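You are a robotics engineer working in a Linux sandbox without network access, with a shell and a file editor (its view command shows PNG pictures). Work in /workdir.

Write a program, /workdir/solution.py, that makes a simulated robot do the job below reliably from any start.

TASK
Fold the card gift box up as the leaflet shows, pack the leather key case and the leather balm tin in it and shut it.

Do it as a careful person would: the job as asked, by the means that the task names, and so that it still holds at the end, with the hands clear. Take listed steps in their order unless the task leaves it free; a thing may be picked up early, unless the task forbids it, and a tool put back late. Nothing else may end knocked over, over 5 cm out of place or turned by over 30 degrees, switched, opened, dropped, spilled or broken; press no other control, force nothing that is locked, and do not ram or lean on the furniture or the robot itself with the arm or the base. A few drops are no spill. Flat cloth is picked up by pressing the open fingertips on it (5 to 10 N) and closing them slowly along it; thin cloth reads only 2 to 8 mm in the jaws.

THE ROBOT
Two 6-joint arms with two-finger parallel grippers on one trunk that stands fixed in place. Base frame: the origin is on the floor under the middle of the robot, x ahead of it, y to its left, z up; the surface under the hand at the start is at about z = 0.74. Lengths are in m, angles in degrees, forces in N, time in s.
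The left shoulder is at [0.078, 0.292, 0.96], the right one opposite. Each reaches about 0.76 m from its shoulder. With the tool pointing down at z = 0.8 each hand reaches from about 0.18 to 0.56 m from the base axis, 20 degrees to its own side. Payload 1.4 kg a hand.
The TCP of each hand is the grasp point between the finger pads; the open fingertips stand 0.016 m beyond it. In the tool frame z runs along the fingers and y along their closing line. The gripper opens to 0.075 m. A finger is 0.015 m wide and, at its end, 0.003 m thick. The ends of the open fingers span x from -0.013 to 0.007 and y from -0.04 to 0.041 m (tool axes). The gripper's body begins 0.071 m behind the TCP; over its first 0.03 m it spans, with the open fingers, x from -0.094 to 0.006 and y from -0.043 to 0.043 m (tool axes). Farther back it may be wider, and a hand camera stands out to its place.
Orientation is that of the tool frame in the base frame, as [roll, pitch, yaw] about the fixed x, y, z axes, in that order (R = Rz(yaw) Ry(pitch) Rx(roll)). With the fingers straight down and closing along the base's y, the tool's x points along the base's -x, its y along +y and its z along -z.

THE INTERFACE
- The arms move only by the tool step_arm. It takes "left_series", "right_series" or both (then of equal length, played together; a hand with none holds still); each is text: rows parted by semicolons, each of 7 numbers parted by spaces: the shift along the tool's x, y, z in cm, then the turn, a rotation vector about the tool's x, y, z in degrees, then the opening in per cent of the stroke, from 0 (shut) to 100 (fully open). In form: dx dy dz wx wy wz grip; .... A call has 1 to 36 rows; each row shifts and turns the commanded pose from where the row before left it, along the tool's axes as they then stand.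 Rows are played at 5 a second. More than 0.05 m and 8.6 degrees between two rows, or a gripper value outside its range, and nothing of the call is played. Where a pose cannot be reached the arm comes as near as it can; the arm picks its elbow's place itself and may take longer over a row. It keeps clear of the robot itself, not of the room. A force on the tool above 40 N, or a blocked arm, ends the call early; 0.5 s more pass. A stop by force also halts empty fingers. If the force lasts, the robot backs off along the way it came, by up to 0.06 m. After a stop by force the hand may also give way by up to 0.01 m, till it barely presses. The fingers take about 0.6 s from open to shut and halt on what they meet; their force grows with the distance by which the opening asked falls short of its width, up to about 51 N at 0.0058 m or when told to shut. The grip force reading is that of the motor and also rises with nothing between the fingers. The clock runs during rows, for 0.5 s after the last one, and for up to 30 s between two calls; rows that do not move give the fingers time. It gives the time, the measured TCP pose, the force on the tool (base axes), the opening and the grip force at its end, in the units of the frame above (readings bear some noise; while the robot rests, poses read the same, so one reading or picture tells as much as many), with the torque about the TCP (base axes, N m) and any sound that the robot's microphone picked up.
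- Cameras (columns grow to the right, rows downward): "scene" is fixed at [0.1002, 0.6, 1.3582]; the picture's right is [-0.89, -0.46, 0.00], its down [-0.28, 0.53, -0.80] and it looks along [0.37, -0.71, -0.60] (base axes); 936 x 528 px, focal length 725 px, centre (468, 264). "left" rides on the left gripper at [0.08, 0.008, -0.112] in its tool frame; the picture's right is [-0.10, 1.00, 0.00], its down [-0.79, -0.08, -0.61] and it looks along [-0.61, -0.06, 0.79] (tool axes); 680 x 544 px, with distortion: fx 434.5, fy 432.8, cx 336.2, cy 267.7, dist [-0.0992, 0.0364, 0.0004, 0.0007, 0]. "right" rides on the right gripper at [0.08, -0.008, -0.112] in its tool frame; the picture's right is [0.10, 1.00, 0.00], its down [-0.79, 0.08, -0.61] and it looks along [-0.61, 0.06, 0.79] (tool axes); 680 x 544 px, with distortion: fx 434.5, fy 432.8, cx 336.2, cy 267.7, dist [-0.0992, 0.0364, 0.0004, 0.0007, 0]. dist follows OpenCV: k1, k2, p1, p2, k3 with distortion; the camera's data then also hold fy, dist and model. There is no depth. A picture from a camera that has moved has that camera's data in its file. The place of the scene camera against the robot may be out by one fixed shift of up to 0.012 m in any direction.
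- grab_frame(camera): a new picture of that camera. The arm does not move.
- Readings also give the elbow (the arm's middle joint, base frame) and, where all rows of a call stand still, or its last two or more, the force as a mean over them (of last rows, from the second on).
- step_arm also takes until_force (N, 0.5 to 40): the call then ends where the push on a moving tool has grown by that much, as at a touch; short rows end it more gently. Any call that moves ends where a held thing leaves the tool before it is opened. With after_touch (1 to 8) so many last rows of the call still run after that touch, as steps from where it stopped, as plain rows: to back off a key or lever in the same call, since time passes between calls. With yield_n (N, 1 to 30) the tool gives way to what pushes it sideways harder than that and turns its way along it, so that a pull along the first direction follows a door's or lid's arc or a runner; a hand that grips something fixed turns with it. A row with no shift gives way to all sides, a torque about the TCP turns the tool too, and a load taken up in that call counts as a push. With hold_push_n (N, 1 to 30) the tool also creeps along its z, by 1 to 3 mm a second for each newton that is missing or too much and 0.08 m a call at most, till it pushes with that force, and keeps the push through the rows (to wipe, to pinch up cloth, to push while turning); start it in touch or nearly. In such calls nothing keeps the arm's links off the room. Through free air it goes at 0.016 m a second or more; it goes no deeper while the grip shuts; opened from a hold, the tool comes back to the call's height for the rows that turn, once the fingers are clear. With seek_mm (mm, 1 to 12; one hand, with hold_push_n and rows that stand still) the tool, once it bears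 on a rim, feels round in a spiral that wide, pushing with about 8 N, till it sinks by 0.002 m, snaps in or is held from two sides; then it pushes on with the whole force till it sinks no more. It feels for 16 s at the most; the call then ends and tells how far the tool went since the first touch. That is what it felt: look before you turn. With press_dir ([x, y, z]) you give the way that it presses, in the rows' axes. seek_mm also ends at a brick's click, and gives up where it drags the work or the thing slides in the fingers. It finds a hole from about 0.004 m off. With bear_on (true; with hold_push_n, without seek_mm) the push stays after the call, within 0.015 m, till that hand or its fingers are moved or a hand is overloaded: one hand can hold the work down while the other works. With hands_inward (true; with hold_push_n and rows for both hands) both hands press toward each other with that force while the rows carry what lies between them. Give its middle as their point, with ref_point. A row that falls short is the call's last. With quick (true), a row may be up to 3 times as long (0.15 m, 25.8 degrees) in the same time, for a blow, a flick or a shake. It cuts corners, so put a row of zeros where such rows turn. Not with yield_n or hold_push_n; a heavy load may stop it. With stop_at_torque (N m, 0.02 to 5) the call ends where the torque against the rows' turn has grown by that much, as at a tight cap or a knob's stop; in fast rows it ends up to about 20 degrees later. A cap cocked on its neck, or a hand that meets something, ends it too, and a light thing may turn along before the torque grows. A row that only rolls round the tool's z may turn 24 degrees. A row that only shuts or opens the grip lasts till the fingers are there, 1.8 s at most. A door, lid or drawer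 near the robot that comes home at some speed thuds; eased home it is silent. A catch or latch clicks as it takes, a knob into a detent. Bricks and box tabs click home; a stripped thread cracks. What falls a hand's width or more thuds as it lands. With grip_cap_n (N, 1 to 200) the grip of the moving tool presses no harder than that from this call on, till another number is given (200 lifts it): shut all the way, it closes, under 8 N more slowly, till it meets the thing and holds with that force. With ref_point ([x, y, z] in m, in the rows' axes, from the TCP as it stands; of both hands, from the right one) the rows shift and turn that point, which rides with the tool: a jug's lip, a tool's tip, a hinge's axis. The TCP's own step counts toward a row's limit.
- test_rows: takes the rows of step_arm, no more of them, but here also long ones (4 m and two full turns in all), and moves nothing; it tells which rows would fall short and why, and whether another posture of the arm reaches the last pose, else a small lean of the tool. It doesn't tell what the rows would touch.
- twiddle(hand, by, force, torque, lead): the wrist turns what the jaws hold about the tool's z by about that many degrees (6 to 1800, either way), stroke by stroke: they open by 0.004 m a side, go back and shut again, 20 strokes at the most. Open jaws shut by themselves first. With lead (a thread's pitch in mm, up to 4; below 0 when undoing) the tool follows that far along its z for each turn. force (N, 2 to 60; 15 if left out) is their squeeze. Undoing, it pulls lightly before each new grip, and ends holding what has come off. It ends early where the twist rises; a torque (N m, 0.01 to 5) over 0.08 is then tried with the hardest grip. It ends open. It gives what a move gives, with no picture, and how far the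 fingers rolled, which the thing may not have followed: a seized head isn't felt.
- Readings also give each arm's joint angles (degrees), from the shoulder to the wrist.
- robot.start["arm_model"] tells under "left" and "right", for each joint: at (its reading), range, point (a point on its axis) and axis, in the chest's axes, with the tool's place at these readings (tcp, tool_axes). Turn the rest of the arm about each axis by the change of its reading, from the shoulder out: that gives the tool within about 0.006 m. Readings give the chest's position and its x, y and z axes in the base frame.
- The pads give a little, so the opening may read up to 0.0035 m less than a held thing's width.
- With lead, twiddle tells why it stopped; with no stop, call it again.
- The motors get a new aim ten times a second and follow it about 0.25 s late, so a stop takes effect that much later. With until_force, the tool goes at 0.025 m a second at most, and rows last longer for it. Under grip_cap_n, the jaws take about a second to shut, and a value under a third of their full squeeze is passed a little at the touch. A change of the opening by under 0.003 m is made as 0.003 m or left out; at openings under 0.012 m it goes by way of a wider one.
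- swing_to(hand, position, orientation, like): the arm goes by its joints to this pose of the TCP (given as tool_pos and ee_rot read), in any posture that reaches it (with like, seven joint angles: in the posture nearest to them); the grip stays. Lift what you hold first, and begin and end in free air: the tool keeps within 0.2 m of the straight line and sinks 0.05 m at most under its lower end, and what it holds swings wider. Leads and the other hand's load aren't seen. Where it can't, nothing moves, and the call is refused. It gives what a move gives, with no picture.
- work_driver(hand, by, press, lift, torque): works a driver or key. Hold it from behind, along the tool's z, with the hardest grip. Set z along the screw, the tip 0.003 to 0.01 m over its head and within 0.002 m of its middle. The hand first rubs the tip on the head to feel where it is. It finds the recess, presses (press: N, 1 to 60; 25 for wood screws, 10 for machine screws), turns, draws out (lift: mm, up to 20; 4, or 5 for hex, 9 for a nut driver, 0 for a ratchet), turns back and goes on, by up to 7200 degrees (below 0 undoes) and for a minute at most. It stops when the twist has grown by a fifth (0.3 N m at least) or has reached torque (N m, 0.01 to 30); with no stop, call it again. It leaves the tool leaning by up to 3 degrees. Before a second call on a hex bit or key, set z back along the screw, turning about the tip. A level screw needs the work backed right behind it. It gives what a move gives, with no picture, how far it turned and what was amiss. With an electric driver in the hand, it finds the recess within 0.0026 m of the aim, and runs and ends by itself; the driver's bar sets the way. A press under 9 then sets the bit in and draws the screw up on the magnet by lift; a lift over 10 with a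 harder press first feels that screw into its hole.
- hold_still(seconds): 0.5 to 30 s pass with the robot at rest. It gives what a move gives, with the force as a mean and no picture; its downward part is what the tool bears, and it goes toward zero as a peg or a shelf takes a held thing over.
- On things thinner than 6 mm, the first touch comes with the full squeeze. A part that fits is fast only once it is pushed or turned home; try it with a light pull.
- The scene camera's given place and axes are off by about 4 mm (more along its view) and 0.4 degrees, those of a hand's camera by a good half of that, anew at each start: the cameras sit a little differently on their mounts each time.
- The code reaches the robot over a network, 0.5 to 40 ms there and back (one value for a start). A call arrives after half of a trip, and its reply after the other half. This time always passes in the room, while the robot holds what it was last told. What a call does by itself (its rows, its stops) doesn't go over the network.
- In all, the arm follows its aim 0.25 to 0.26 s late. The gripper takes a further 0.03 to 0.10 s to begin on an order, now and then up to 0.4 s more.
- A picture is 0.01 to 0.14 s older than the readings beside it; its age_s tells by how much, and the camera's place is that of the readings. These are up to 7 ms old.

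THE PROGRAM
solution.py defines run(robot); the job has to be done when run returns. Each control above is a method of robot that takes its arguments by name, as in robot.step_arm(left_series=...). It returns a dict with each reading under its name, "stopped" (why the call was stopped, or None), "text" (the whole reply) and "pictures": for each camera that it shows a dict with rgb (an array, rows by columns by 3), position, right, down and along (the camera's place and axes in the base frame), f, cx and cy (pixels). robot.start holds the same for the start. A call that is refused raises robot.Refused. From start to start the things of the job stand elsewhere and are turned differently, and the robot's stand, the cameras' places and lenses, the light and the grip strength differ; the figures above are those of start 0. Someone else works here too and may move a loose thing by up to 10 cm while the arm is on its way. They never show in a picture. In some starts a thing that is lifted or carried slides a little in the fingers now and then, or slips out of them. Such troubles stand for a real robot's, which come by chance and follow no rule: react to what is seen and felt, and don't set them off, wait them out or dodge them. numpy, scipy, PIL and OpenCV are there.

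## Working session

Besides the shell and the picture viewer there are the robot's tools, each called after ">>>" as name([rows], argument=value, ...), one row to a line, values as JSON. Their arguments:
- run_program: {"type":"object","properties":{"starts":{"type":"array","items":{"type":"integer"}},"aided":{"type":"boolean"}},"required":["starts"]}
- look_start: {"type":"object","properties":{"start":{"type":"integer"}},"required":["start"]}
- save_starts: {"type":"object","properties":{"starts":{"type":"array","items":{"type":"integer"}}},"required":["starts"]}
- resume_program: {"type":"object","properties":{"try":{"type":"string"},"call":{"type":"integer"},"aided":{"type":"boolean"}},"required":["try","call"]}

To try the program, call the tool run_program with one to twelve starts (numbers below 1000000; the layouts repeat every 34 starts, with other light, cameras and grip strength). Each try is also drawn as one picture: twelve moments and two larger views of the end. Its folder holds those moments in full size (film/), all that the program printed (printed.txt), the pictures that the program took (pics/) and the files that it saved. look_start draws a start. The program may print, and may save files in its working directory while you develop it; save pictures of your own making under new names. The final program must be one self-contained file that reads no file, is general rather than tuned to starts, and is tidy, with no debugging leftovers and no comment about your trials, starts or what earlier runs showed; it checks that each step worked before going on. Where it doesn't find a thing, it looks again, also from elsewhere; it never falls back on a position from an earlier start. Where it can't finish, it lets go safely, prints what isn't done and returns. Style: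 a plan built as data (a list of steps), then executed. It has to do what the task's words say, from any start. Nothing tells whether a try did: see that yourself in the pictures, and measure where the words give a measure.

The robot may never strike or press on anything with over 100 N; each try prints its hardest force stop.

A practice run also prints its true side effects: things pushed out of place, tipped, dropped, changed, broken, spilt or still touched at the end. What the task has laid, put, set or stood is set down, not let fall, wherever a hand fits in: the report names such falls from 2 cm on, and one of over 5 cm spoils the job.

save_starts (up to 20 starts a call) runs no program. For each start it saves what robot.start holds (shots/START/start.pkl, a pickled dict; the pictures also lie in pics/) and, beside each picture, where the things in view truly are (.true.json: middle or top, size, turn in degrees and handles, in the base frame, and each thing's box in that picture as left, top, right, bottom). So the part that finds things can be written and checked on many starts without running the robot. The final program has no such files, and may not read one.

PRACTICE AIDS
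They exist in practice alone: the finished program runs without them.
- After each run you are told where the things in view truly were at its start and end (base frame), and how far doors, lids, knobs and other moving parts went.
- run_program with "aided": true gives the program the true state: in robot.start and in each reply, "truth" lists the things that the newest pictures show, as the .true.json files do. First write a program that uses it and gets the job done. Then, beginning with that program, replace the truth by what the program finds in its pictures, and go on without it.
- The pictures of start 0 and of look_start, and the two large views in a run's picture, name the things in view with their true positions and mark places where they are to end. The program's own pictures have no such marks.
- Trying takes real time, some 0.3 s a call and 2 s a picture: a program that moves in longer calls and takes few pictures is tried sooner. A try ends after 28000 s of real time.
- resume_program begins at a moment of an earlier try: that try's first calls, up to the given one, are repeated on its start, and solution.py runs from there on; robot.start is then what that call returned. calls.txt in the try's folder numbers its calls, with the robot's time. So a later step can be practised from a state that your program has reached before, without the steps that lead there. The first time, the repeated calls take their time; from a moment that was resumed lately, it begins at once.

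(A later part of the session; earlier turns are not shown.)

>>> run_program(starts=[106,127,108,112,119,120,104,103,111,114,118,134], aided=true)

```text
start 106: the program ran to its end; ended at 1143 s after 461 calls; force stops 1, the hardest at 40 N; side effects: none; picture: runs/057_start106/film.png
truly, at the start (base frame, m): card gift box middle [0.479, -0.181, 0.741], turned 177.0 degrees; leather key case middle [0.637, 0.129, 0.75], turned 115.0 degrees; card gift box inside top [0.479, -0.182, 0.743], turned 177.0 degrees; leather balm tin middle [0.508, 0.139, 0.75], turned -89.0 degrees; card gift box right lid wing middle [0.368, -0.357, 0.741], turned to 0.0 degrees (shut 90.0, open 0.0); card gift box lid flap middle [0.464, -0.442, 0.741], turned to 0.0 degrees (shut 90.0, open 0.0); card gift box right back ear middle [0.362, -0.266, 0.741], turned to 0.0 degrees (shut 90.0, open 0.0); card gift box lid middle [0.469, -0.36, 0.741], turned to -0.0 degrees (shut 90.0, open 0.0); card gift box back wall middle [0.474, -0.273, 0.741], turned to -0.0 degrees (shut 90.0, open 0.0); card gift box right side middle [0.367, -0.174, 0.741], turned to -0.0 degrees (shut 90.0, open 0.0); card gift box left lid wing middle [0.569, -0.368, 0.741], turned to 0.0 degrees (shut 90.0, open 0.0)
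truly, at the end (base frame, m): card gift box middle [0.407, 0.016, 0.741], turned -179.0 degrees; card gift box right front ear middle [0.349, 0.079, 0.767], turned to 89.6 degrees (shut 90.0, open 0.0); card gift box wall top middle [0.406, 0.08, 0.792], turned to 94.2 degrees (shut 90.0, open 0.0)
truly, parts that move: card gift box right lid wing turns from 90 (shut) to 0 (open) degrees: 0 at the start, 0 to 157.8 on the way, 92.3 at the end; card gift box lid flap turns from 90 (shut) to 0 (open) degrees: 0 at the start, 0 to 118 on the way, 86.3 at the end; card gift box right back ear turns from 90 (shut) to 0 (open) degrees: 0 at the start, -24.7 to 155.8 on the way, 89.5 at the end; card gift box lid turns from 90 (shut) to 0 (open) degrees: -0 at the start, -0.5 to 93.4 on the way, 93.4 at the end; card gift box back wall turns from 90 (shut) to 0 (open) degrees: -0 at the start, -1.2 to 90.5 on the way, 87.6 at the end; card gift box right side turns from 90 (shut) to 0 (open) degrees: -0 at the start, -0 to 146.9 on the way, 89.8 at the end; card gift box left lid wing turns from 90 (shut) to 0 (open) degrees: 0 at the start, 0 to 161.6 on the way, 94.2 at the end; card gift box right front ear turns from 90 (shut) to 0 (open) degrees: -0 at the start, -24.4 to 152.5 on the way, 89.6 at the end
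Trying to put the key case aside: the robot stopped early (stopped in row 6 (left hand): the held thing left the tool; the commanded pose is now the measured one)
Trying to fold the other side up: the robot stopped early (stopped in row 1 (right hand): the force on the tool passed its limit at 40 N (the readings are from after the stop); the commanded pose is now the measured one)

start 127: the program ran to its end; ended at 1008 s after 394 calls; force stops 0; side effects: none; picture: runs/057_start127/film.png
truly, at the start (base frame, m): card gift box middle [0.49, -0.078, 0.741], turned 150.0 degrees; leather key case middle [0.626, 0.16, 0.75], turned 65.0 degrees; card gift box inside top [0.489, -0.079, 0.743], turned 150.0 degrees; leather balm tin middle [0.534, 0.166, 0.75], turned -91.0 degrees; card gift box right front ear middle [0.438, 0.058, 0.741], turned to -0.0 degrees (shut 90.0, open 0.0); card gift box lid flap middle [0.361, -0.305, 0.741], turned to 0.0 degrees (shut 90.0, open 0.0); card gift box right side middle [0.393, -0.023, 0.741], turned to -0.0 degrees (shut 90.0, open 0.0); card gift box inner wall middle [0.564, 0.052, 0.741], turned to 0.0 degrees (shut 90.0, open 0.0); card gift box wall top middle [0.55, 0.027, 0.741], turned to -0.0 degrees (shut 90.0, open 0.0); card gift box front wall middle [0.536, 0.002, 0.741], turned to -0.0 degrees (shut 90.0, open 0.0); card gift box lid middle [0.402, -0.234, 0.741], turned to -0.0 degrees (shut 90.0, open 0.0); card gift box right lid wing middle [0.312, -0.187, 0.741], turned to 0.0 degrees (shut 90.0, open 0.0); card gift box left lid wing middle [0.488, -0.286, 0.741], turned to 0.0 degrees (shut 90.0, open 0.0); card gift box right back ear middle [0.347, -0.102, 0.741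], turned to 0.0 degrees (shut 90.0, open 0.0); card gift box back wall middle [0.445, -0.158, 0.741], turned to -0.0 degrees (shut 90.0, open 0.0); card gift box left front ear middle [0.633, -0.053, 0.741], turned to -0.0 degrees (shut 90.0, open 0.0)
truly, at the end (base frame, m): card gift box middle [0.408, 0.016, 0.741], turned -180.0 degrees; card gift box right front ear middle [0.35, 0.079, 0.767], turned to 89.6 degrees (shut 90.0, open 0.0); card gift box wall top middle [0.408, 0.08, 0.792], turned to 93.6 degrees (shut 90.0, open 0.0)
truly, parts that move: card gift box right front ear turns from 90 (shut) to 0 (open) degrees: -0 at the start, -25.2 to 152.7 on the way, 89.6 at the end; card gift box lid flap turns from 90 (shut) to 0 (open) degrees: 0 at the start, 0 to 117.2 on the way, 86.2 at the end; card gift box right side turns from 90 (shut) to 0 (open) degrees: -0 at the start, -0 to 147.2 on the way, 89.8 at the end; card gift box inner wall turns from 90 (shut) to 0 (open) degrees: 0 at the start, 0 to 100.8 on the way, 85.6 at the end; card gift box wall top turns from 90 (shut) to 0 (open) degrees: -0 at the start, -0.1 to 97.4 on the way, 93.6 at the end; card gift box front wall turns from 90 (shut) to 0 (open) degrees: -0 at the start, -1.4 to 90.4 on the way, 89.5 at the end; card gift box lid turns from 90 (shut) to 0 (open) degrees: -0 at the start, -0.3 to 93.6 on the way, 93.6 at the end; card gift box right lid wing turns from 90 (shut) to 0 (open) degrees: 0 at the start, 0 to 158.5 on the way, 92.7 at the end

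start 108: the program ran to its end; ended at 1102 s after 427 calls; force stops 1, the hardest at 40 N; side effects: none; picture: runs/057_start108/film.png
truly, at the start (base frame, m): card gift box middle [0.493, -0.204, 0.741], turned -149.0 degrees; leather key case middle [0.638, 0.017, 0.75], turned 158.0 degrees; card gift box inside top [0.494, -0.206, 0.743], turned -149.0 degrees; leather balm tin middle [0.477, 0.091, 0.75], turned -96.0 degrees; card gift box right front ear middle [0.35, -0.183, 0.741], turned to -0.0 degrees (shut 90.0, open 0.0); card gift box right side middle [0.397, -0.262, 0.741], turned to -0.0 degrees (shut 90.0, open 0.0); card gift box front wall middle [0.446, -0.125, 0.741], turned to -0.0 degrees (shut 90.0, open 0.0); card gift box wall top middle [0.431, -0.101, 0.741], turned to -0.0 degrees (shut 90.0, open 0.0); card gift box inner wall middle [0.416, -0.076, 0.741], turned to -0.0 degrees (shut 90.0, open 0.0); card gift box right back ear middle [0.445, -0.341, 0.741], turned to 0.0 degrees (shut 90.0, open 0.0); card gift box back wall middle [0.541, -0.283, 0.741], turned to -0.0 degrees (shut 90.0, open 0.0); card gift box left front ear middle [0.541, -0.067, 0.741], turned to -0.0 degrees (shut 90.0, open 0.0); card gift box right lid wing middle [0.501, -0.412, 0.741], turned to 0.0 degrees (shut 90.0, open 0.0); card gift box left side middle [0.589, -0.146, 0.741], turned to -0.0 degrees (shut 90.0, open 0.0); card gift box lid middle [0.586, -0.358, 0.741], turned to -0.0 degrees (shut 90.0, open 0.0); card gift box left back ear middle [0.637, -0.225, 0.741], turned to 0.0 degrees (shut 90.0, open 0.0)
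truly, at the end (base frame, m): card gift box middle [0.408, 0.011, 0.741], turned -180.0 degrees; card gift box right front ear middle [0.35, 0.074, 0.767], turned to 89.6 degrees (shut 90.0, open 0.0); card gift box wall top middle [0.407, 0.075, 0.792], turned to 91.8 degrees (shut 90.0, open 0.0)
truly, parts that move: card gift box right front ear turns from 90 (shut) to 0 (open) degrees: -0 at the start, -27.1 to 152 on the way, 89.6 at the end; card gift box right side turns from 90 (shut) to 0 (open) degrees: -0 at the start, -0 to 147.8 on the way, 89.8 at the end; card gift box front wall turns from 90 (shut) to 0 (open) degrees: -0 at the start, -1 to 90.4 on the way, 89.4 at the end; card gift box wall top turns from 90 (shut) to 0 (open) degrees: -0 at the start, -0.1 to 97.3 on the way, 91.8 at the end; card gift box inner wall turns from 90 (shut) to 0 (open) degrees: -0 at the start, -0 to 108.9 on the way, 87.4 at the end; card gift box right back ear turns from 90 (shut) to 0 (open) degrees: 0 at the start, -27.4 to 155.8 on the way, 89.7 at the end; card gift box back wall turns from 90 (shut) to 0 (open) degrees: -0 at the start, -0.7 to 90.5 on the way, 87.6 at the end; card gift box left front ear turns from 90 (shut) to 0 (open) degrees: -0 at the start, -29.8 to 148.9 on the way, 89.6 at the end
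Trying to put the balm tin aside: a finger has landed on the balm tin
Trying to fold the other side up: the robot stopped early (stopped in row 5 (right hand): the force on the tool passed its limit at 40 N (the readings are from after the stop); the commanded pose is now the measured one)

start 112: the program ran to its end; ended at 1089 s after 441 calls; force stops 0; side effects: none; picture: runs/057_start112/film.png
truly, at the start (base frame, m): card gift box middle [0.483, 0.036, 0.741], turned -177.0 degrees; leather key case middle [0.642, 0.298, 0.75], turned -112.0 degrees; card gift box inside top [0.483, 0.034, 0.743], turned -177.0 degrees; leather balm tin middle [0.507, 0.284, 0.75], turned -108.0 degrees; card gift box right back ear middle [0.375, -0.061, 0.741], turned to 0.0 degrees (shut 90.0, open 0.0); card gift box right lid wing middle [0.39, -0.151, 0.741], turned to 0.0 degrees (shut 90.0, open 0.0); card gift box right side middle [0.371, 0.031, 0.741], turned to -0.0 degrees (shut 90.0, open 0.0); card gift box back wall middle [0.487, -0.057, 0.741], turned to -0.0 degrees (shut 90.0, open 0.0); card gift box right front ear middle [0.367, 0.123, 0.741], turned to -0.0 degrees (shut 90.0, open 0.0); card gift box lid middle [0.491, -0.143, 0.741], turned to -0.0 degrees (shut 90.0, open 0.0); card gift box inner wall middle [0.476, 0.185, 0.741], turned to -0.0 degrees (shut 90.0, open 0.0); card gift box wall top middle [0.478, 0.157, 0.741], turned to -0.0 degrees (shut 90.0, open 0.0); card gift box lid flap middle [0.494, -0.226, 0.741], turned to 0.0 degrees (shut 90.0, open 0.0); card gift box front wall middle [0.479, 0.128, 0.741], turned to -0.0 degrees (shut 90.0, open 0.0); card gift box left back ear middle [0.599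, -0.051, 0.741], turned to 0.0 degrees (shut 90.0, open 0.0); card gift box left lid wing middle [0.592, -0.142, 0.741], turned to 0.0 degrees (shut 90.0, open 0.0)
truly, at the end (base frame, m): card gift box middle [0.409, 0.022, 0.741], turned -180.0 degrees; card gift box right front ear middle [0.351, 0.085, 0.767], turned to 89.6 degrees (shut 90.0, open 0.0); card gift box wall top middle [0.408, 0.086, 0.792], turned to 90.8 degrees (shut 90.0, open 0.0); card gift box front wall middle [0.408, 0.089, 0.767], turned to 89.4 degrees (shut 90.0, open 0.0)
truly, parts that move: card gift box right back ear turns from 90 (shut) to 0 (open) degrees: 0 at the start, -27.8 to 155.8 on the way, 89.6 at the end; card gift box right lid wing turns from 90 (shut) to 0 (open) degrees: 0 at the start, 0 to 158.7 on the way, 92.4 at the end; card gift box right side turns from 90 (shut) to 0 (open) degrees: -0 at the start, -0 to 148.1 on the way, 89.8 at the end; card gift box back wall turns from 90 (shut) to 0 (open) degrees: -0 at the start, -1.4 to 90.5 on the way, 87.6 at the end; card gift box right front ear turns from 90 (shut) to 0 (open) degrees: -0 at the start, -34 to 152.7 on the way, 89.6 at the end; card gift box lid turns from 90 (shut) to 0 (open) degrees: -0 at the start, -0.4 to 93.5 on the way, 93.5 at the end; card gift box inner wall turns from 90 (shut) to 0 (open) degrees: -0 at the start, -0 to 101.3 on the way, 88.4 at the end; card gift box wall top turns from 90 (shut) to 0 (open) degrees: -0 at the start, -0.1 to 97.5 on the way, 90.8 at the end
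Trying to pack the key case: the robot stopped early (stopped in row 5 (left hand): the held thing left the tool; the commanded pose is now the measured one)

start 119: the program ran to its end; ended at 1031 s after 407 calls; force stops 1, the hardest at 40 N; side effects: none; picture: runs/057_start119/film.png
truly, at the start (base frame, m): card gift box middle [0.435, -0.008, 0.741], turned 175.0 degrees; leather key case middle [0.573, 0.26, 0.75], turned -68.0 degrees; card gift box inside top [0.435, -0.01, 0.743], turned 175.0 degrees; leather balm tin middle [0.423, 0.246, 0.75], turned -89.0 degrees; card gift box inner wall middle [0.448, 0.141, 0.741], turned to -0.0 degrees (shut 90.0, open 0.0); card gift box wall top middle [0.446, 0.113, 0.741], turned to -0.0 degrees (shut 90.0, open 0.0); card gift box right front ear middle [0.331, 0.094, 0.741], turned to -0.0 degrees (shut 90.0, open 0.0); card gift box front wall middle [0.443, 0.084, 0.741], turned to -0.0 degrees (shut 90.0, open 0.0); card gift box lid flap middle [0.412, -0.269, 0.741], turned to 0.0 degrees (shut 90.0, open 0.0); card gift box right lid wing middle [0.319, -0.181, 0.741], turned to 0.0 degrees (shut 90.0, open 0.0); card gift box left front ear middle [0.555, 0.074, 0.741], turned to -0.0 degrees (shut 90.0, open 0.0); card gift box right side middle [0.323, 0.002, 0.741], turned to -0.0 degrees (shut 90.0, open 0.0); card gift box lid middle [0.419, -0.187, 0.741], turned to -0.0 degrees (shut 90.0, open 0.0); card gift box left lid wing middle [0.52, -0.198, 0.741], turned to 0.0 degrees (shut 90.0, open 0.0); card gift box left side middle [0.547, -0.018, 0.741], turned to -0.0 degrees (shut 90.0, open 0.0); card gift box right back ear middle [0.315, -0.09, 0.741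], turned to 0.0 degrees (shut 90.0, open 0.0)
truly, at the end (base frame, m): card gift box middle [0.39, 0.014, 0.741], turned -180.0 degrees; card gift box right front ear middle [0.333, 0.077, 0.767], turned to 89.6 degrees (shut 90.0, open 0.0); card gift box wall top middle [0.39, 0.077, 0.792], turned to 92.0 degrees (shut 90.0, open 0.0); card gift box front wall middle [0.39, 0.081, 0.767], turned to 89.4 degrees (shut 90.0, open 0.0)
truly, parts that move: card gift box inner wall turns from 90 (shut) to 0 (open) degrees: -0 at the start, -0 to 99.8 on the way, 87.2 at the end; card gift box wall top turns from 90 (shut) to 0 (open) degrees: -0 at the start, -0.3 to 97.3 on the way, 92 at the end; card gift box right front ear turns from 90 (shut) to 0 (open) degrees: -0 at the start, -24.6 to 152.3 on the way, 89.6 at the end; card gift box front wall turns from 90 (shut) to 0 (open) degrees: -0 at the start, -1.9 to 90.4 on the way, 89.4 at the end; card gift box lid flap turns from 90 (shut) to 0 (open) degrees: 0 at the start, 0 to 119.2 on the way, 85.7 at the end; card gift box right lid wing turns from 90 (shut) to 0 (open) degrees: 0 at the start, 0 to 160.2 on the way, 93.5 at the end; card gift box left front ear turns from 90 (shut) to 0 (open) degrees: -0 at the start, -22.6 to 142.7 on the way, 89.6 at the end; card gift box right side turns from 90 (shut) to 0 (open) degrees: -0 at the start, -0 to 147 on the way, 89.8 at the end
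Trying to fold the other side up: the robot stopped early (stopped in row 6 (right hand): the force on the tool passed its limit at 40 N (the readings are from after the stop); the commanded pose is now the measured one)

start 120: the program ran to its end; ended at 1015 s after 391 calls; force stops 0; side effects: none; picture: runs/057_start120/film.png
truly, at the start (base frame, m): card gift box middle [0.475, -0.043, 0.741], turned -175.0 degrees; leather key case middle [0.587, 0.223, 0.75], turned 161.0 degrees; card gift box inside top [0.475, -0.045, 0.743], turned -175.0 degrees; leather balm tin middle [0.428, 0.226, 0.75], turned -55.0 degrees; card gift box right side middle [0.363, -0.053, 0.741], turned to -0.0 degrees (shut 90.0, open 0.0); card gift box right back ear middle [0.371, -0.144, 0.741], turned to 0.0 degrees (shut 90.0, open 0.0); card gift box right front ear middle [0.355, 0.039, 0.741], turned to -0.0 degrees (shut 90.0, open 0.0); card gift box right lid wing middle [0.39, -0.234, 0.741], turned to 0.0 degrees (shut 90.0, open 0.0); card gift box back wall middle [0.483, -0.135, 0.741], turned to -0.0 degrees (shut 90.0, open 0.0); card gift box front wall middle [0.467, 0.049, 0.741], turned to -0.0 degrees (shut 90.0, open 0.0); card gift box lid middle [0.49, -0.222, 0.741], turned to -0.0 degrees (shut 90.0, open 0.0); card gift box wall top middle [0.464, 0.077, 0.741], turned to -0.0 degrees (shut 90.0, open 0.0); card gift box inner wall middle [0.462, 0.106, 0.741], turned to -0.0 degrees (shut 90.0, open 0.0); card gift box lid flap middle [0.498, -0.304, 0.741], turned to 0.0 degrees (shut 90.0, open 0.0); card gift box left side middle [0.587, -0.033, 0.741], turned to -0.0 degrees (shut 90.0, open 0.0); card gift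 box left back ear middle [0.594, -0.125, 0.741], turned to 0.0 degrees (shut 90.0, open 0.0)
truly, at the end (base frame, m): card gift box middle [0.388, 0.014, 0.741], turned -180.0 degrees; card gift box wall top middle [0.388, 0.077, 0.792], turned to 93.1 degrees (shut 90.0, open 0.0)
truly, parts that move: card gift box right side turns from 90 (shut) to 0 (open) degrees: -0 at the start, -0 to 147.1 on the way, 89.8 at the end; card gift box right back ear turns from 90 (shut) to 0 (open) degrees: 0 at the start, -25.3 to 155.7 on the way, 89.5 at the end; card gift box right front ear turns from 90 (shut) to 0 (open) degrees: -0 at the start, -25 to 153 on the way, 89.6 at the end; card gift box right lid wing turns from 90 (shut) to 0 (open) degrees: 0 at the start, 0 to 162.7 on the way, 94.7 at the end; card gift box back wall turns from 90 (shut) to 0 (open) degrees: -0 at the start, -1.9 to 90.5 on the way, 87.6 at the end; card gift box front wall turns from 90 (shut) to 0 (open) degrees: -0 at the start, -1.7 to 90.5 on the way, 89.5 at the end; card gift box lid turns from 90 (shut) to 0 (open) degrees: -0 at the start, -0.7 to 93 on the way, 93 at the end; card gift box wall top turns from 90 (shut) to 0 (open) degrees: -0 at the start, -0.2 to 97.5 on the way, 93.1 at the end

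start 104: the program ran to its end; ended at 1025 s after 408 calls; force stops 0; side effects: none; picture: runs/057_start104/film.png
truly, at the start (base frame, m): card gift box middle [0.433, -0.108, 0.741], turned 141.0 degrees; leather key case middle [0.572, 0.154, 0.75], turned 80.0 degrees; card gift box inside top [0.432, -0.109, 0.743], turned 141.0 degrees; leather balm tin middle [0.47, 0.189, 0.75], turned -113.0 degrees; card gift box right back ear middle [0.288, -0.11, 0.741], turned to 0.0 degrees (shut 90.0, open 0.0); card gift box right lid wing middle [0.241, -0.187, 0.741], turned to 0.0 degrees (shut 90.0, open 0.0); card gift box back wall middle [0.376, -0.18, 0.741], turned to -0.0 degrees (shut 90.0, open 0.0); card gift box lid middle [0.321, -0.248, 0.741], turned to -0.0 degrees (shut 90.0, open 0.0); card gift box right side middle [0.346, -0.038, 0.741], turned to 0.0 degrees (shut 90.0, open 0.0); card gift box lid flap middle [0.27, -0.312, 0.741], turned to 0.0 degrees (shut 90.0, open 0.0); card gift box left lid wing middle [0.398, -0.313, 0.741], turned to 0.0 degrees (shut 90.0, open 0.0); card gift box left back ear middle [0.463, -0.249, 0.741], turned to 0.0 degrees (shut 90.0, open 0.0); card gift box right front ear middle [0.403, 0.034, 0.741], turned to -0.0 degrees (shut 90.0, open 0.0); card gift box left side middle [0.521, -0.178, 0.741], turned to -0.0 degrees (shut 90.0, open 0.0); card gift box front wall middle [0.491, -0.036, 0.741], turned to -0.0 degrees (shut 90.0, open 0.0); card gift box wall top middle [0.509, -0.013, 0.741], turned to -0.0 degrees (shut 90.0, open 0.0)
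truly, at the end (base frame, m): card gift box middle [0.391, 0.013, 0.741], turned -179.0 degrees; card gift box right front ear middle [0.333, 0.076, 0.767], turned to 89.6 degrees (shut 90.0, open 0.0); card gift box wall top middle [0.39, 0.077, 0.792], turned to 93.8 degrees (shut 90.0, open 0.0); card gift box front wall middle [0.39, 0.08, 0.767], turned to 89.5 degrees (shut 90.0, open 0.0); card gift box inner wall middle [0.39, 0.073, 0.767], turned to 85.4 degrees (shut 90.0, open 0.0)
truly, parts that move: card gift box right back ear turns from 90 (shut) to 0 (open) degrees: 0 at the start, -25 to 155.6 on the way, 89.5 at the end; card gift box right lid wing turns from 90 (shut) to 0 (open) degrees: 0 at the start, 0 to 163.1 on the way, 95.1 at the end; card gift box back wall turns from 90 (shut) to 0 (open) degrees: -0 at the start, -1.3 to 90.5 on the way, 87.6 at the end; card gift box lid turns from 90 (shut) to 0 (open) degrees: -0 at the start, -0.3 to 93.4 on the way, 93.4 at the end; card gift box right side turns from 90 (shut) to 0 (open) degrees: 0 at the start, 0 to 147 on the way, 89.8 at the end; card gift box lid flap turns from 90 (shut) to 0 (open) degrees: 0 at the start, 0 to 123.3 on the way, 86.4 at the end; card gift box left lid wing turns from 90 (shut) to 0 (open) degrees: 0 at the start, 0 to 163.1 on the way, 94.1 at the end; card gift box left back ear turns from 90 (shut) to 0 (open) degrees: 0 at the start, -27.9 to 150 on the way, 89.5 at the end

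start 103: the program ran to its end; ended at 982 s after 382 calls; force stops 0; side effects: none; picture: runs/057_start103/film.png
truly, at the start (base frame, m): card gift box middle [0.355, -0.043, 0.741], turned 174.0 degrees; leather key case middle [0.516, 0.162, 0.75], turned -24.0 degrees; card gift box inside top [0.355, -0.044, 0.743], turned 174.0 degrees; leather balm tin middle [0.388, 0.188, 0.75], turned -76.0 degrees; card gift box inner wall middle [0.371, 0.106, 0.741], turned to -0.0 degrees (shut 90.0, open 0.0); card gift box wall top middle [0.368, 0.078, 0.741], turned to -0.0 degrees (shut 90.0, open 0.0); card gift box right side middle [0.244, -0.031, 0.741], turned to -0.0 degrees (shut 90.0, open 0.0); card gift box right back ear middle [0.235, -0.122, 0.741], turned to 0.0 degrees (shut 90.0, open 0.0); card gift box front wall middle [0.365, 0.049, 0.741], turned to -0.0 degrees (shut 90.0, open 0.0); card gift box right front ear middle [0.254, 0.061, 0.741], turned to -0.0 degrees (shut 90.0, open 0.0); card gift box back wall middle [0.346, -0.135, 0.741], turned to -0.0 degrees (shut 90.0, open 0.0); card gift box right lid wing middle [0.236, -0.213, 0.741], turned to 0.0 degrees (shut 90.0, open 0.0); card gift box left front ear middle [0.477, 0.038, 0.741], turned to -0.0 degrees (shut 90.0, open 0.0); card gift box lid middle [0.337, -0.221, 0.741], turned to -0.0 degrees (shut 90.0, open 0.0); card gift box left side middle [0.467, -0.054, 0.741], turned to -0.0 degrees (shut 90.0, open 0.0); card gift box left back ear middle [0.457, -0.146, 0.741], turned to 0.0 degrees (shut 90.0, open 0.0)
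truly, at the end (base frame, m): card gift box middle [0.395, 0.019, 0.741], turned -179.0 degrees; card gift box right front ear middle [0.337, 0.082, 0.767], turned to 89.6 degrees (shut 90.0, open 0.0); card gift box wall top middle [0.394, 0.083, 0.792], turned to 91.2 degrees (shut 90.0, open 0.0); card gift box front wall middle [0.394, 0.086, 0.767], turned to 89.4 degrees (shut 90.0, open 0.0)
truly, parts that move: card gift box inner wall turns from 90 (shut) to 0 (open) degrees: -0 at the start, -0 to 109 on the way, 88 at the end; card gift box wall top turns from 90 (shut) to 0 (open) degrees: -0 at the start, -0.1 to 97.4 on the way, 91.2 at the end; card gift box right side turns from 90 (shut) to 0 (open) degrees: -0 at the start, -0 to 147.7 on the way, 89.8 at the end; card gift box right back ear turns from 90 (shut) to 0 (open) degrees: 0 at the start, -27.1 to 155.6 on the way, 89.5 at the end; card gift box front wall turns from 90 (shut) to 0 (open) degrees: -0 at the start, -1.8 to 90.5 on the way, 89.4 at the end; card gift box right front ear turns from 90 (shut) to 0 (open) degrees: -0 at the start, -26.8 to 152.8 on the way, 89.6 at the end; card gift box back wall turns from 90 (shut) to 0 (open) degrees: -0 at the start, -1 to 90.5 on the way, 87.6 at the end; card gift box right lid wing turns from 90 (shut) to 0 (open) degrees: 0 at the start, 0 to 158.9 on the way, 91.9 at the end

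start 111: the program ran to its end; ended at 992 s after 399 calls; force stops 0; side effects: none; picture: runs/057_start111/film.png
truly, at the start (base frame, m): card gift box middle [0.448, -0.058, 0.741], turned 148.0 degrees; leather key case middle [0.567, 0.209, 0.75], turned -21.0 degrees; card gift box inside top [0.447, -0.059, 0.743], turned 148.0 degrees; leather balm tin middle [0.443, 0.249, 0.75], turned -82.0 degrees; card gift box right back ear middle [0.305, -0.077, 0.741], turned to 0.0 degrees (shut 90.0, open 0.0); card gift box right lid wing middle [0.267, -0.16, 0.741], turned to 0.0 degrees (shut 90.0, open 0.0); card gift box back wall middle [0.4, -0.136, 0.741], turned to -0.0 degrees (shut 90.0, open 0.0); card gift box lid middle [0.354, -0.21, 0.741], turned to -0.0 degrees (shut 90.0, open 0.0); card gift box right side middle [0.353, 0.001, 0.741], turned to -0.0 degrees (shut 90.0, open 0.0); card gift box lid flap middle [0.311, -0.28, 0.741], turned to 0.0 degrees (shut 90.0, open 0.0); card gift box left back ear middle [0.495, -0.195, 0.741], turned to 0.0 degrees (shut 90.0, open 0.0); card gift box left lid wing middle [0.438, -0.266, 0.741], turned to 0.0 degrees (shut 90.0, open 0.0); card gift box right front ear middle [0.402, 0.08, 0.741], turned to -0.0 degrees (shut 90.0, open 0.0); card gift box front wall middle [0.497, 0.021, 0.741], turned to -0.0 degrees (shut 90.0, open 0.0); card gift box left side middle [0.544, -0.117, 0.741], turned to -0.0 degrees (shut 90.0, open 0.0); card gift box wall top middle [0.512, 0.045, 0.741], turned to -0.0 degrees (shut 90.0, open 0.0)
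truly, at the end (base frame, m): card gift box middle [0.405, 0.011, 0.741], turned -180.0 degrees; card gift box right front ear middle [0.347, 0.074, 0.767], turned to 89.6 degrees (shut 90.0, open 0.0); card gift box wall top middle [0.405, 0.074, 0.793], turned to 90.4 degrees (shut 90.0, open 0.0); card gift box front wall middle [0.405, 0.078, 0.767], turned to 89.4 degrees (shut 90.0, open 0.0)
truly, parts that move: card gift box right back ear turns from 90 (shut) to 0 (open) degrees: 0 at the start, -25 to 155.5 on the way, 89.5 at the end; card gift box right lid wing turns from 90 (shut) to 0 (open) degrees: 0 at the start, 0 to 163.4 on the way, 94.1 at the end; card gift box back wall turns from 90 (shut) to 0 (open) degrees: -0 at the start, -1.8 to 90.5 on the way, 87.6 at the end; card gift box lid turns from 90 (shut) to 0 (open) degrees: -0 at the start, -0.4 to 93.5 on the way, 93.5 at the end; card gift box right side turns from 90 (shut) to 0 (open) degrees: -0 at the start, -0 to 147 on the way, 89.8 at the end; card gift box lid flap turns from 90 (shut) to 0 (open) degrees: 0 at the start, 0 to 122.3 on the way, 86.2 at the end; card gift box left back ear turns from 90 (shut) to 0 (open) degrees: 0 at the start, -27.8 to 152.5 on the way, 89.5 at the end; card gift box left lid wing turns from 90 (shut) to 0 (open) degrees: 0 at the start, 0 to 159.1 on the way, 93.3 at the end

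start 114: the program ran to its end; ended at 1040 s after 407 calls; force stops 0; side effects: none; picture: runs/057_start114/film.png
truly, at the start (base frame, m): card gift box middle [0.437, -0.006, 0.741], turned 168.0 degrees; leather key case middle [0.585, 0.298, 0.75], turned -43.0 degrees; card gift box inside top [0.436, -0.008, 0.743], turned 168.0 degrees; leather balm tin middle [0.48, 0.27, 0.75], turned -121.0 degrees; card gift box lid flap middle [0.384, -0.263, 0.741], turned to 0.0 degrees (shut 90.0, open 0.0); card gift box right lid wing middle [0.301, -0.164, 0.741], turned to 0.0 degrees (shut 90.0, open 0.0); card gift box lid middle [0.4, -0.182, 0.741], turned to -0.0 degrees (shut 90.0, open 0.0); card gift box left lid wing middle [0.499, -0.205, 0.741], turned to 0.0 degrees (shut 90.0, open 0.0); card gift box right back ear middle [0.309, -0.073, 0.741], turned to 0.0 degrees (shut 90.0, open 0.0); card gift box back wall middle [0.418, -0.097, 0.741], turned to -0.0 degrees (shut 90.0, open 0.0); card gift box left back ear middle [0.528, -0.119, 0.741], turned to 0.0 degrees (shut 90.0, open 0.0)
truly, at the end (base frame, m): card gift box middle [0.398, 0.011, 0.741], turned -179.0 degrees; card gift box wall top middle [0.397, 0.075, 0.792], turned to 93.6 degrees (shut 90.0, open 0.0); card gift box front wall middle [0.397, 0.078, 0.767], turned to 89.5 degrees (shut 90.0, open 0.0)
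truly, parts that move: card gift box lid flap turns from 90 (shut) to 0 (open) degrees: 0 at the start, 0 to 119.6 on the way, 86.6 at the end; card gift box right lid wing turns from 90 (shut) to 0 (open) degrees: 0 at the start, 0 to 161.1 on the way, 93.7 at the end; card gift box lid turns from 90 (shut) to 0 (open) degrees: -0 at the start, -2 to 93.1 on the way, 93.1 at the end; card gift box left lid wing turns from 90 (shut) to 0 (open) degrees: 0 at the start, 0 to 157.1 on the way, 91.1 at the end; card gift box right back ear turns from 90 (shut) to 0 (open) degrees: 0 at the start, -25.7 to 155.7 on the way, 89.5 at the end; card gift box back wall turns from 90 (shut) to 0 (open) degrees: -0 at the start, -1.3 to 90.5 on the way, 87.6 at the end; card gift box left back ear turns from 90 (shut) to 0 (open) degrees: 0 at the start, -33.2 to 148.5 on the way, 89.5 at the end; card gift box right front ear turns from 90 (shut) to 0 (open) degrees: -0 at the start, -25.4 to 152.7 on the way, 89.6 at the end

start 118: the program ran to its end; ended at 970 s after 380 calls; force stops 0; side effects: none; picture: runs/057_start118/film.png
truly, at the start (base frame, m): card gift box middle [0.35, -0.06, 0.741], turned 157.0 degrees; leather key case middle [0.453, 0.205, 0.75], turned 30.0 degrees; card gift box inside top [0.349, -0.062, 0.743], turned 157.0 degrees; leather balm tin middle [0.35, 0.193, 0.75], turned -74.0 degrees; card gift box back wall middle [0.313, -0.145, 0.741], turned to -0.0 degrees (shut 90.0, open 0.0); card gift box inner wall middle [0.409, 0.077, 0.741], turned to -0.0 degrees (shut 90.0, open 0.0); card gift box right front ear middle [0.283, 0.069, 0.741], turned to -0.0 degrees (shut 90.0, open 0.0); card gift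 box lid middle [0.279, -0.225, 0.741], turned to 0.0 degrees (shut 90.0, open 0.0); card gift box right back ear middle [0.21, -0.101, 0.741], turned to 0.0 degrees (shut 90.0, open 0.0); card gift box left back ear middle [0.416, -0.189, 0.741], turned to 0.0 degrees (shut 90.0, open 0.0); card gift box wall top middle [0.397, 0.051, 0.741], turned to -0.0 degrees (shut 90.0, open 0.0); card gift box right side middle [0.246, -0.016, 0.741], turned to -0.0 degrees (shut 90.0, open 0.0); card gift box left side middle [0.453, -0.105, 0.741], turned to -0.0 degrees (shut 90.0, open 0.0); card gift box right lid wing middle [0.185, -0.188, 0.741], turned to 0.0 degrees (shut 90.0, open 0.0); card gift box front wall middle [0.386, 0.024, 0.741], turned to -0.0 degrees (shut 90.0, open 0.0); card gift box left lid wing middle [0.371, -0.268, 0.741], turned to 0.0 degrees (shut 90.0, open 0.0)
truly, at the end (base frame, m): card gift box middle [0.394, 0.011, 0.741], turned -179.0 degrees; card gift box right front ear middle [0.336, 0.074, 0.767], turned to 89.6 degrees (shut 90.0, open 0.0); card gift box wall top middle [0.393, 0.075, 0.792], turned to 92.1 degrees (shut 90.0, open 0.0); card gift box front wall middle [0.393, 0.078, 0.767], turned to 89.4 degrees (shut 90.0, open 0.0)
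truly, parts that move: card gift box back wall turns from 90 (shut) to 0 (open) degrees: -0 at the start, -2 to 90.5 on the way, 87.6 at the end; card gift box inner wall turns from 90 (shut) to 0 (open) degrees: -0 at the start, -0 to 107.7 on the way, 87.1 at the end; card gift box right front ear turns from 90 (shut) to 0 (open) degrees: -0 at the start, -23 to 152.6 on the way, 89.6 at the end; card gift box lid turns from 90 (shut) to 0 (open) degrees: 0 at the start, -0.7 to 93.1 on the way, 93.1 at the end; card gift box right back ear turns from 90 (shut) to 0 (open) degrees: 0 at the start, -23.3 to 156.1 on the way, 89.5 at the end; card gift box left back ear turns from 90 (shut) to 0 (open) degrees: 0 at the start, -27.8 to 150.6 on the way, 89.5 at the end; card gift box wall top turns from 90 (shut) to 0 (open) degrees: -0 at the start, -0 to 97.5 on the way, 92.1 at the end; card gift box right side turns from 90 (shut) to 0 (open) degrees: -0 at the start, -0 to 146.4 on the way, 89.8 at the end

start 134: the program ran to its end; ended at 1069 s after 432 calls; force stops 0; side effects: none; picture: runs/057_start134/film.png
truly, at the start (base frame, m): card gift box middle [0.344, -0.029, 0.741], turned -177.0 degrees; leather key case middle [0.478, 0.202, 0.75], turned 31.0 degrees; card gift box inside top [0.344, -0.031, 0.743], turned -177.0 degrees; leather balm tin middle [0.321, 0.215, 0.75], turned -77.0 degrees; card gift box right side middle [0.232, -0.036, 0.741], turned to -0.0 degrees (shut 90.0, open 0.0); card gift box right back ear middle [0.238, -0.127, 0.741], turned to 0.0 degrees (shut 90.0, open 0.0); card gift box back wall middle [0.35, -0.121, 0.741], turned to -0.0 degrees (shut 90.0, open 0.0); card gift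 box right front ear middle [0.227, 0.057, 0.741], turned to -0.0 degrees (shut 90.0, open 0.0); card gift box front wall middle [0.338, 0.063, 0.741], turned to -0.0 degrees (shut 90.0, open 0.0); card gift box wall top middle [0.337, 0.092, 0.741], turned to -0.0 degrees (shut 90.0, open 0.0); card gift box right lid wing middle [0.254, -0.217, 0.741], turned to 0.0 degrees (shut 90.0, open 0.0); card gift box lid middle [0.355, -0.208, 0.741], turned to -0.0 degrees (shut 90.0, open 0.0); card gift box left side middle [0.456, -0.022, 0.741], turned to -0.0 degrees (shut 90.0, open 0.0); card gift box inner wall middle [0.335, 0.121, 0.741], turned to -0.0 degrees (shut 90.0, open 0.0); card gift box left back ear middle [0.461, -0.114, 0.741], turned to 0.0 degrees (shut 90.0, open 0.0); card gift box left front ear middle [0.45, 0.07, 0.741], turned to -0.0 degrees (shut 90.0, open 0.0)
truly, at the end (base frame, m): card gift box middle [0.404, 0.017, 0.741], turned -179.0 degrees; card gift box right front ear middle [0.346, 0.079, 0.767], turned to 89.6 degrees (shut 90.0, open 0.0); card gift box wall top middle [0.403, 0.08, 0.792], turned to 90.9 degrees (shut 90.0, open 0.0); card gift box front wall middle [0.403, 0.084, 0.767], turned to 89.4 degrees (shut 90.0, open 0.0)
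truly, parts that move: card gift box right side turns from 90 (shut) to 0 (open) degrees: -0 at the start, -0 to 147.3 on the way, 89.8 at the end; card gift box right back ear turns from 90 (shut) to 0 (open) degrees: 0 at the start, -26 to 155.6 on the way, 89.5 at the end; card gift box back wall turns from 90 (shut) to 0 (open) degrees: -0 at the start, -1.2 to 90.5 on the way, 87.6 at the end; card gift box right front ear turns from 90 (shut) to 0 (open) degrees: -0 at the start, -25.6 to 152.3 on the way, 89.6 at the end; card gift box front wall turns from 90 (shut) to 0 (open) degrees: -0 at the start, -2.4 to 90.4 on the way, 89.4 at the end; card gift box wall top turns from 90 (shut) to 0 (open) degrees: -0 at the start, -0.1 to 97.4 on the way, 90.9 at the end; card gift box right lid wing turns from 90 (shut) to 0 (open) degrees: 0 at the start, 0 to 158.6 on the way, 92.6 at the end; card gift box lid turns from 90 (shut) to 0 (open) degrees: -0 at the start, -0.4 to 93.6 on the way, 93.6 at the end
Trying to pack the key case: the robot stopped early (stopped in row 5 (left hand): the held thing left the tool; the commanded pose is now the measured one)
```

```bash
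cd /workdir; ls; wc -l src/*.py; grep -h "DONE\|GAVE" runs/057_*/log.txt | cut -c1-200; python3 tmp/pr.py | grep 057
```

```text
__pycache__
dev
pics
runs
shots
solution.py
src
start0
tmp
   109 src/a_geo.py
   292 src/b_arm.py
    87 src/c_box.py
   253 src/d_see.py
   208 src/e_find.py
   289 src/f_job.py
   157 src/g_meet.py
   781 src/h_job.py
   127 src/z_dev.py
  2303 total
DONE fr=89 to=91 in=88 ba=88 li=93 fl=87 s+=90 fe+=90 be+=90 w+=92 s-=90 fe-=90 be-=90 w-=95
DONE fr=90 to=94 in=85 ba=88 li=93 fl=86 s+=90 fe+=90 be+=90 w+=95 s-=90 fe-=90 be-=90 w-=94
DONE fr=90 to=94 in=85 ba=88 li=93 fl=86 s+=90 fe+=90 be+=90 w+=92 s-=90 fe-=90 be-=90 w-=94
DONE fr=89 to=92 in=87 ba=88 li=94 fl=86 s+=90 fe+=90 be+=90 w+=88 s-=90 fe-=90 be-=90 w-=93
DONE fr=89 to=90 in=89 ba=88 li=94 fl=86 s+=90 fe+=90 be+=90 w+=94 s-=90 fe-=90 be-=90 w-=93
DONE fr=89 to=91 in=88 ba=88 li=94 fl=86 s+=90 fe+=90 be+=90 w+=92 s-=90 fe-=90 be-=90 w-=94
DONE fr=90 to=94 in=86 ba=88 li=93 fl=87 s+=90 fe+=90 be+=90 w+=94 s-=90 fe-=90 be-=90 w-=91
DONE fr=89 to=92 in=87 ba=88 li=93 fl=87 s+=90 fe+=90 be+=90 w+=92 s-=90 fe-=90 be-=90 w-=92
DONE fr=89 to=92 in=87 ba=88 li=94 fl=86 s+=90 fe+=90 be+=90 w+=94 s-=90 fe-=90 be-=90 w-=94
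DONE fr=90 to=93 in=86 ba=88 li=93 fl=87 s+=90 fe+=90 be+=90 w+=95 s-=90 fe-=90 be-=90 w-=94
DONE fr=90 to=94 in=86 ba=88 li=94 fl=86 s+=90 fe+=90 be+=90 w+=93 s-=90 fe-=90 be-=90 w-=94
DONE fr=89 to=91 in=88 ba=88 li=94 fl=86 s+=90 fe+=90 be+=90 w+=93 s-=90 fe-=90 be-=90 w-=92
 -26 057_start127 the near wing R (180, 10, 0) room 25 F24 
 -25 057_start106 the near wing R (180, 10, 0) room 21 F25 
 -23 057_start108 the near wing R (180, 10, 0) room 30 F24 
 -22 057_start112 the near wing R (180, 10, 0) room 25 F23 
 -21 057_start104 the near wing R (180, 10, 0) room 42 F25 
 -15 057_start119 the near wing R (180, 10, 0) room 42 F24 
 -15 057_start120 the near wing R (180, 10, 0) room 42 F23 
  -9 057_start114 the near wing R (180, 10, 0) room 42 F21 
  -2 057_start127 the other side up R (180, 20, 0) room 25 F24 
  -0 057_start111 the near wing R (180, 10, 0) room 42 F23 
   2 057_start106 the other side up R (180, 20, 0) room 24 F21 
   4 057_start112 the other side up R (180, 20, 0) room 25 F23 
   4 057_start106 the other side up R (180, 20, 0) room 23 F23 row 1 force prise:17
   5 057_start127 the other side up R (180, 20, 0) room 25 F24 
   6 057_start108 the other side up R (180, 20, 0) room 25 F25 row 5 force prise:17
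  13 057_start104 the flap L (0, 10, 25) room 22 F23 
  13 057_start119 the other side up R (180, 20, 0) room 25 F23 
  14 057_start119 the flap L (0, 10, 25) room 32 F23 
  14 057_start108 the other side up R (180, 20, 0) room 25 F22 
  14 057_start120 the flap L (0, 10, 25) room 27 F23 
  17 057_start114 the flap L (0, 10, 25) room 27 F23 
  19 057_start111 the other side up R (180, 10, 0) room 23 F24 
  20 057_start114 the other side up R (180, 10, 25) room 18 F24 
  22 057_start127 the flap L (0, 20, 0) room 32 F24 
  22 057_start119 the other side up R (180, 20, 25) room 25 F26 row 6 force prise:17
  24 057_start120 the other side up R (180, 20, 25) room 25 F25 
  24 057_start104 one side up R (180, 20, 0) room 25 F25 
  25 057_start112 the flap L (0, 20, 0) room 37 F23 
  27 057_start108 the flap L (0, 20, 0) room 32 F24 
  28 057_start106 the flap L (0, 20, 0) room 24 F25 
  28 057_start111 the flap L (0, 10, 25) room 32 F23 
```

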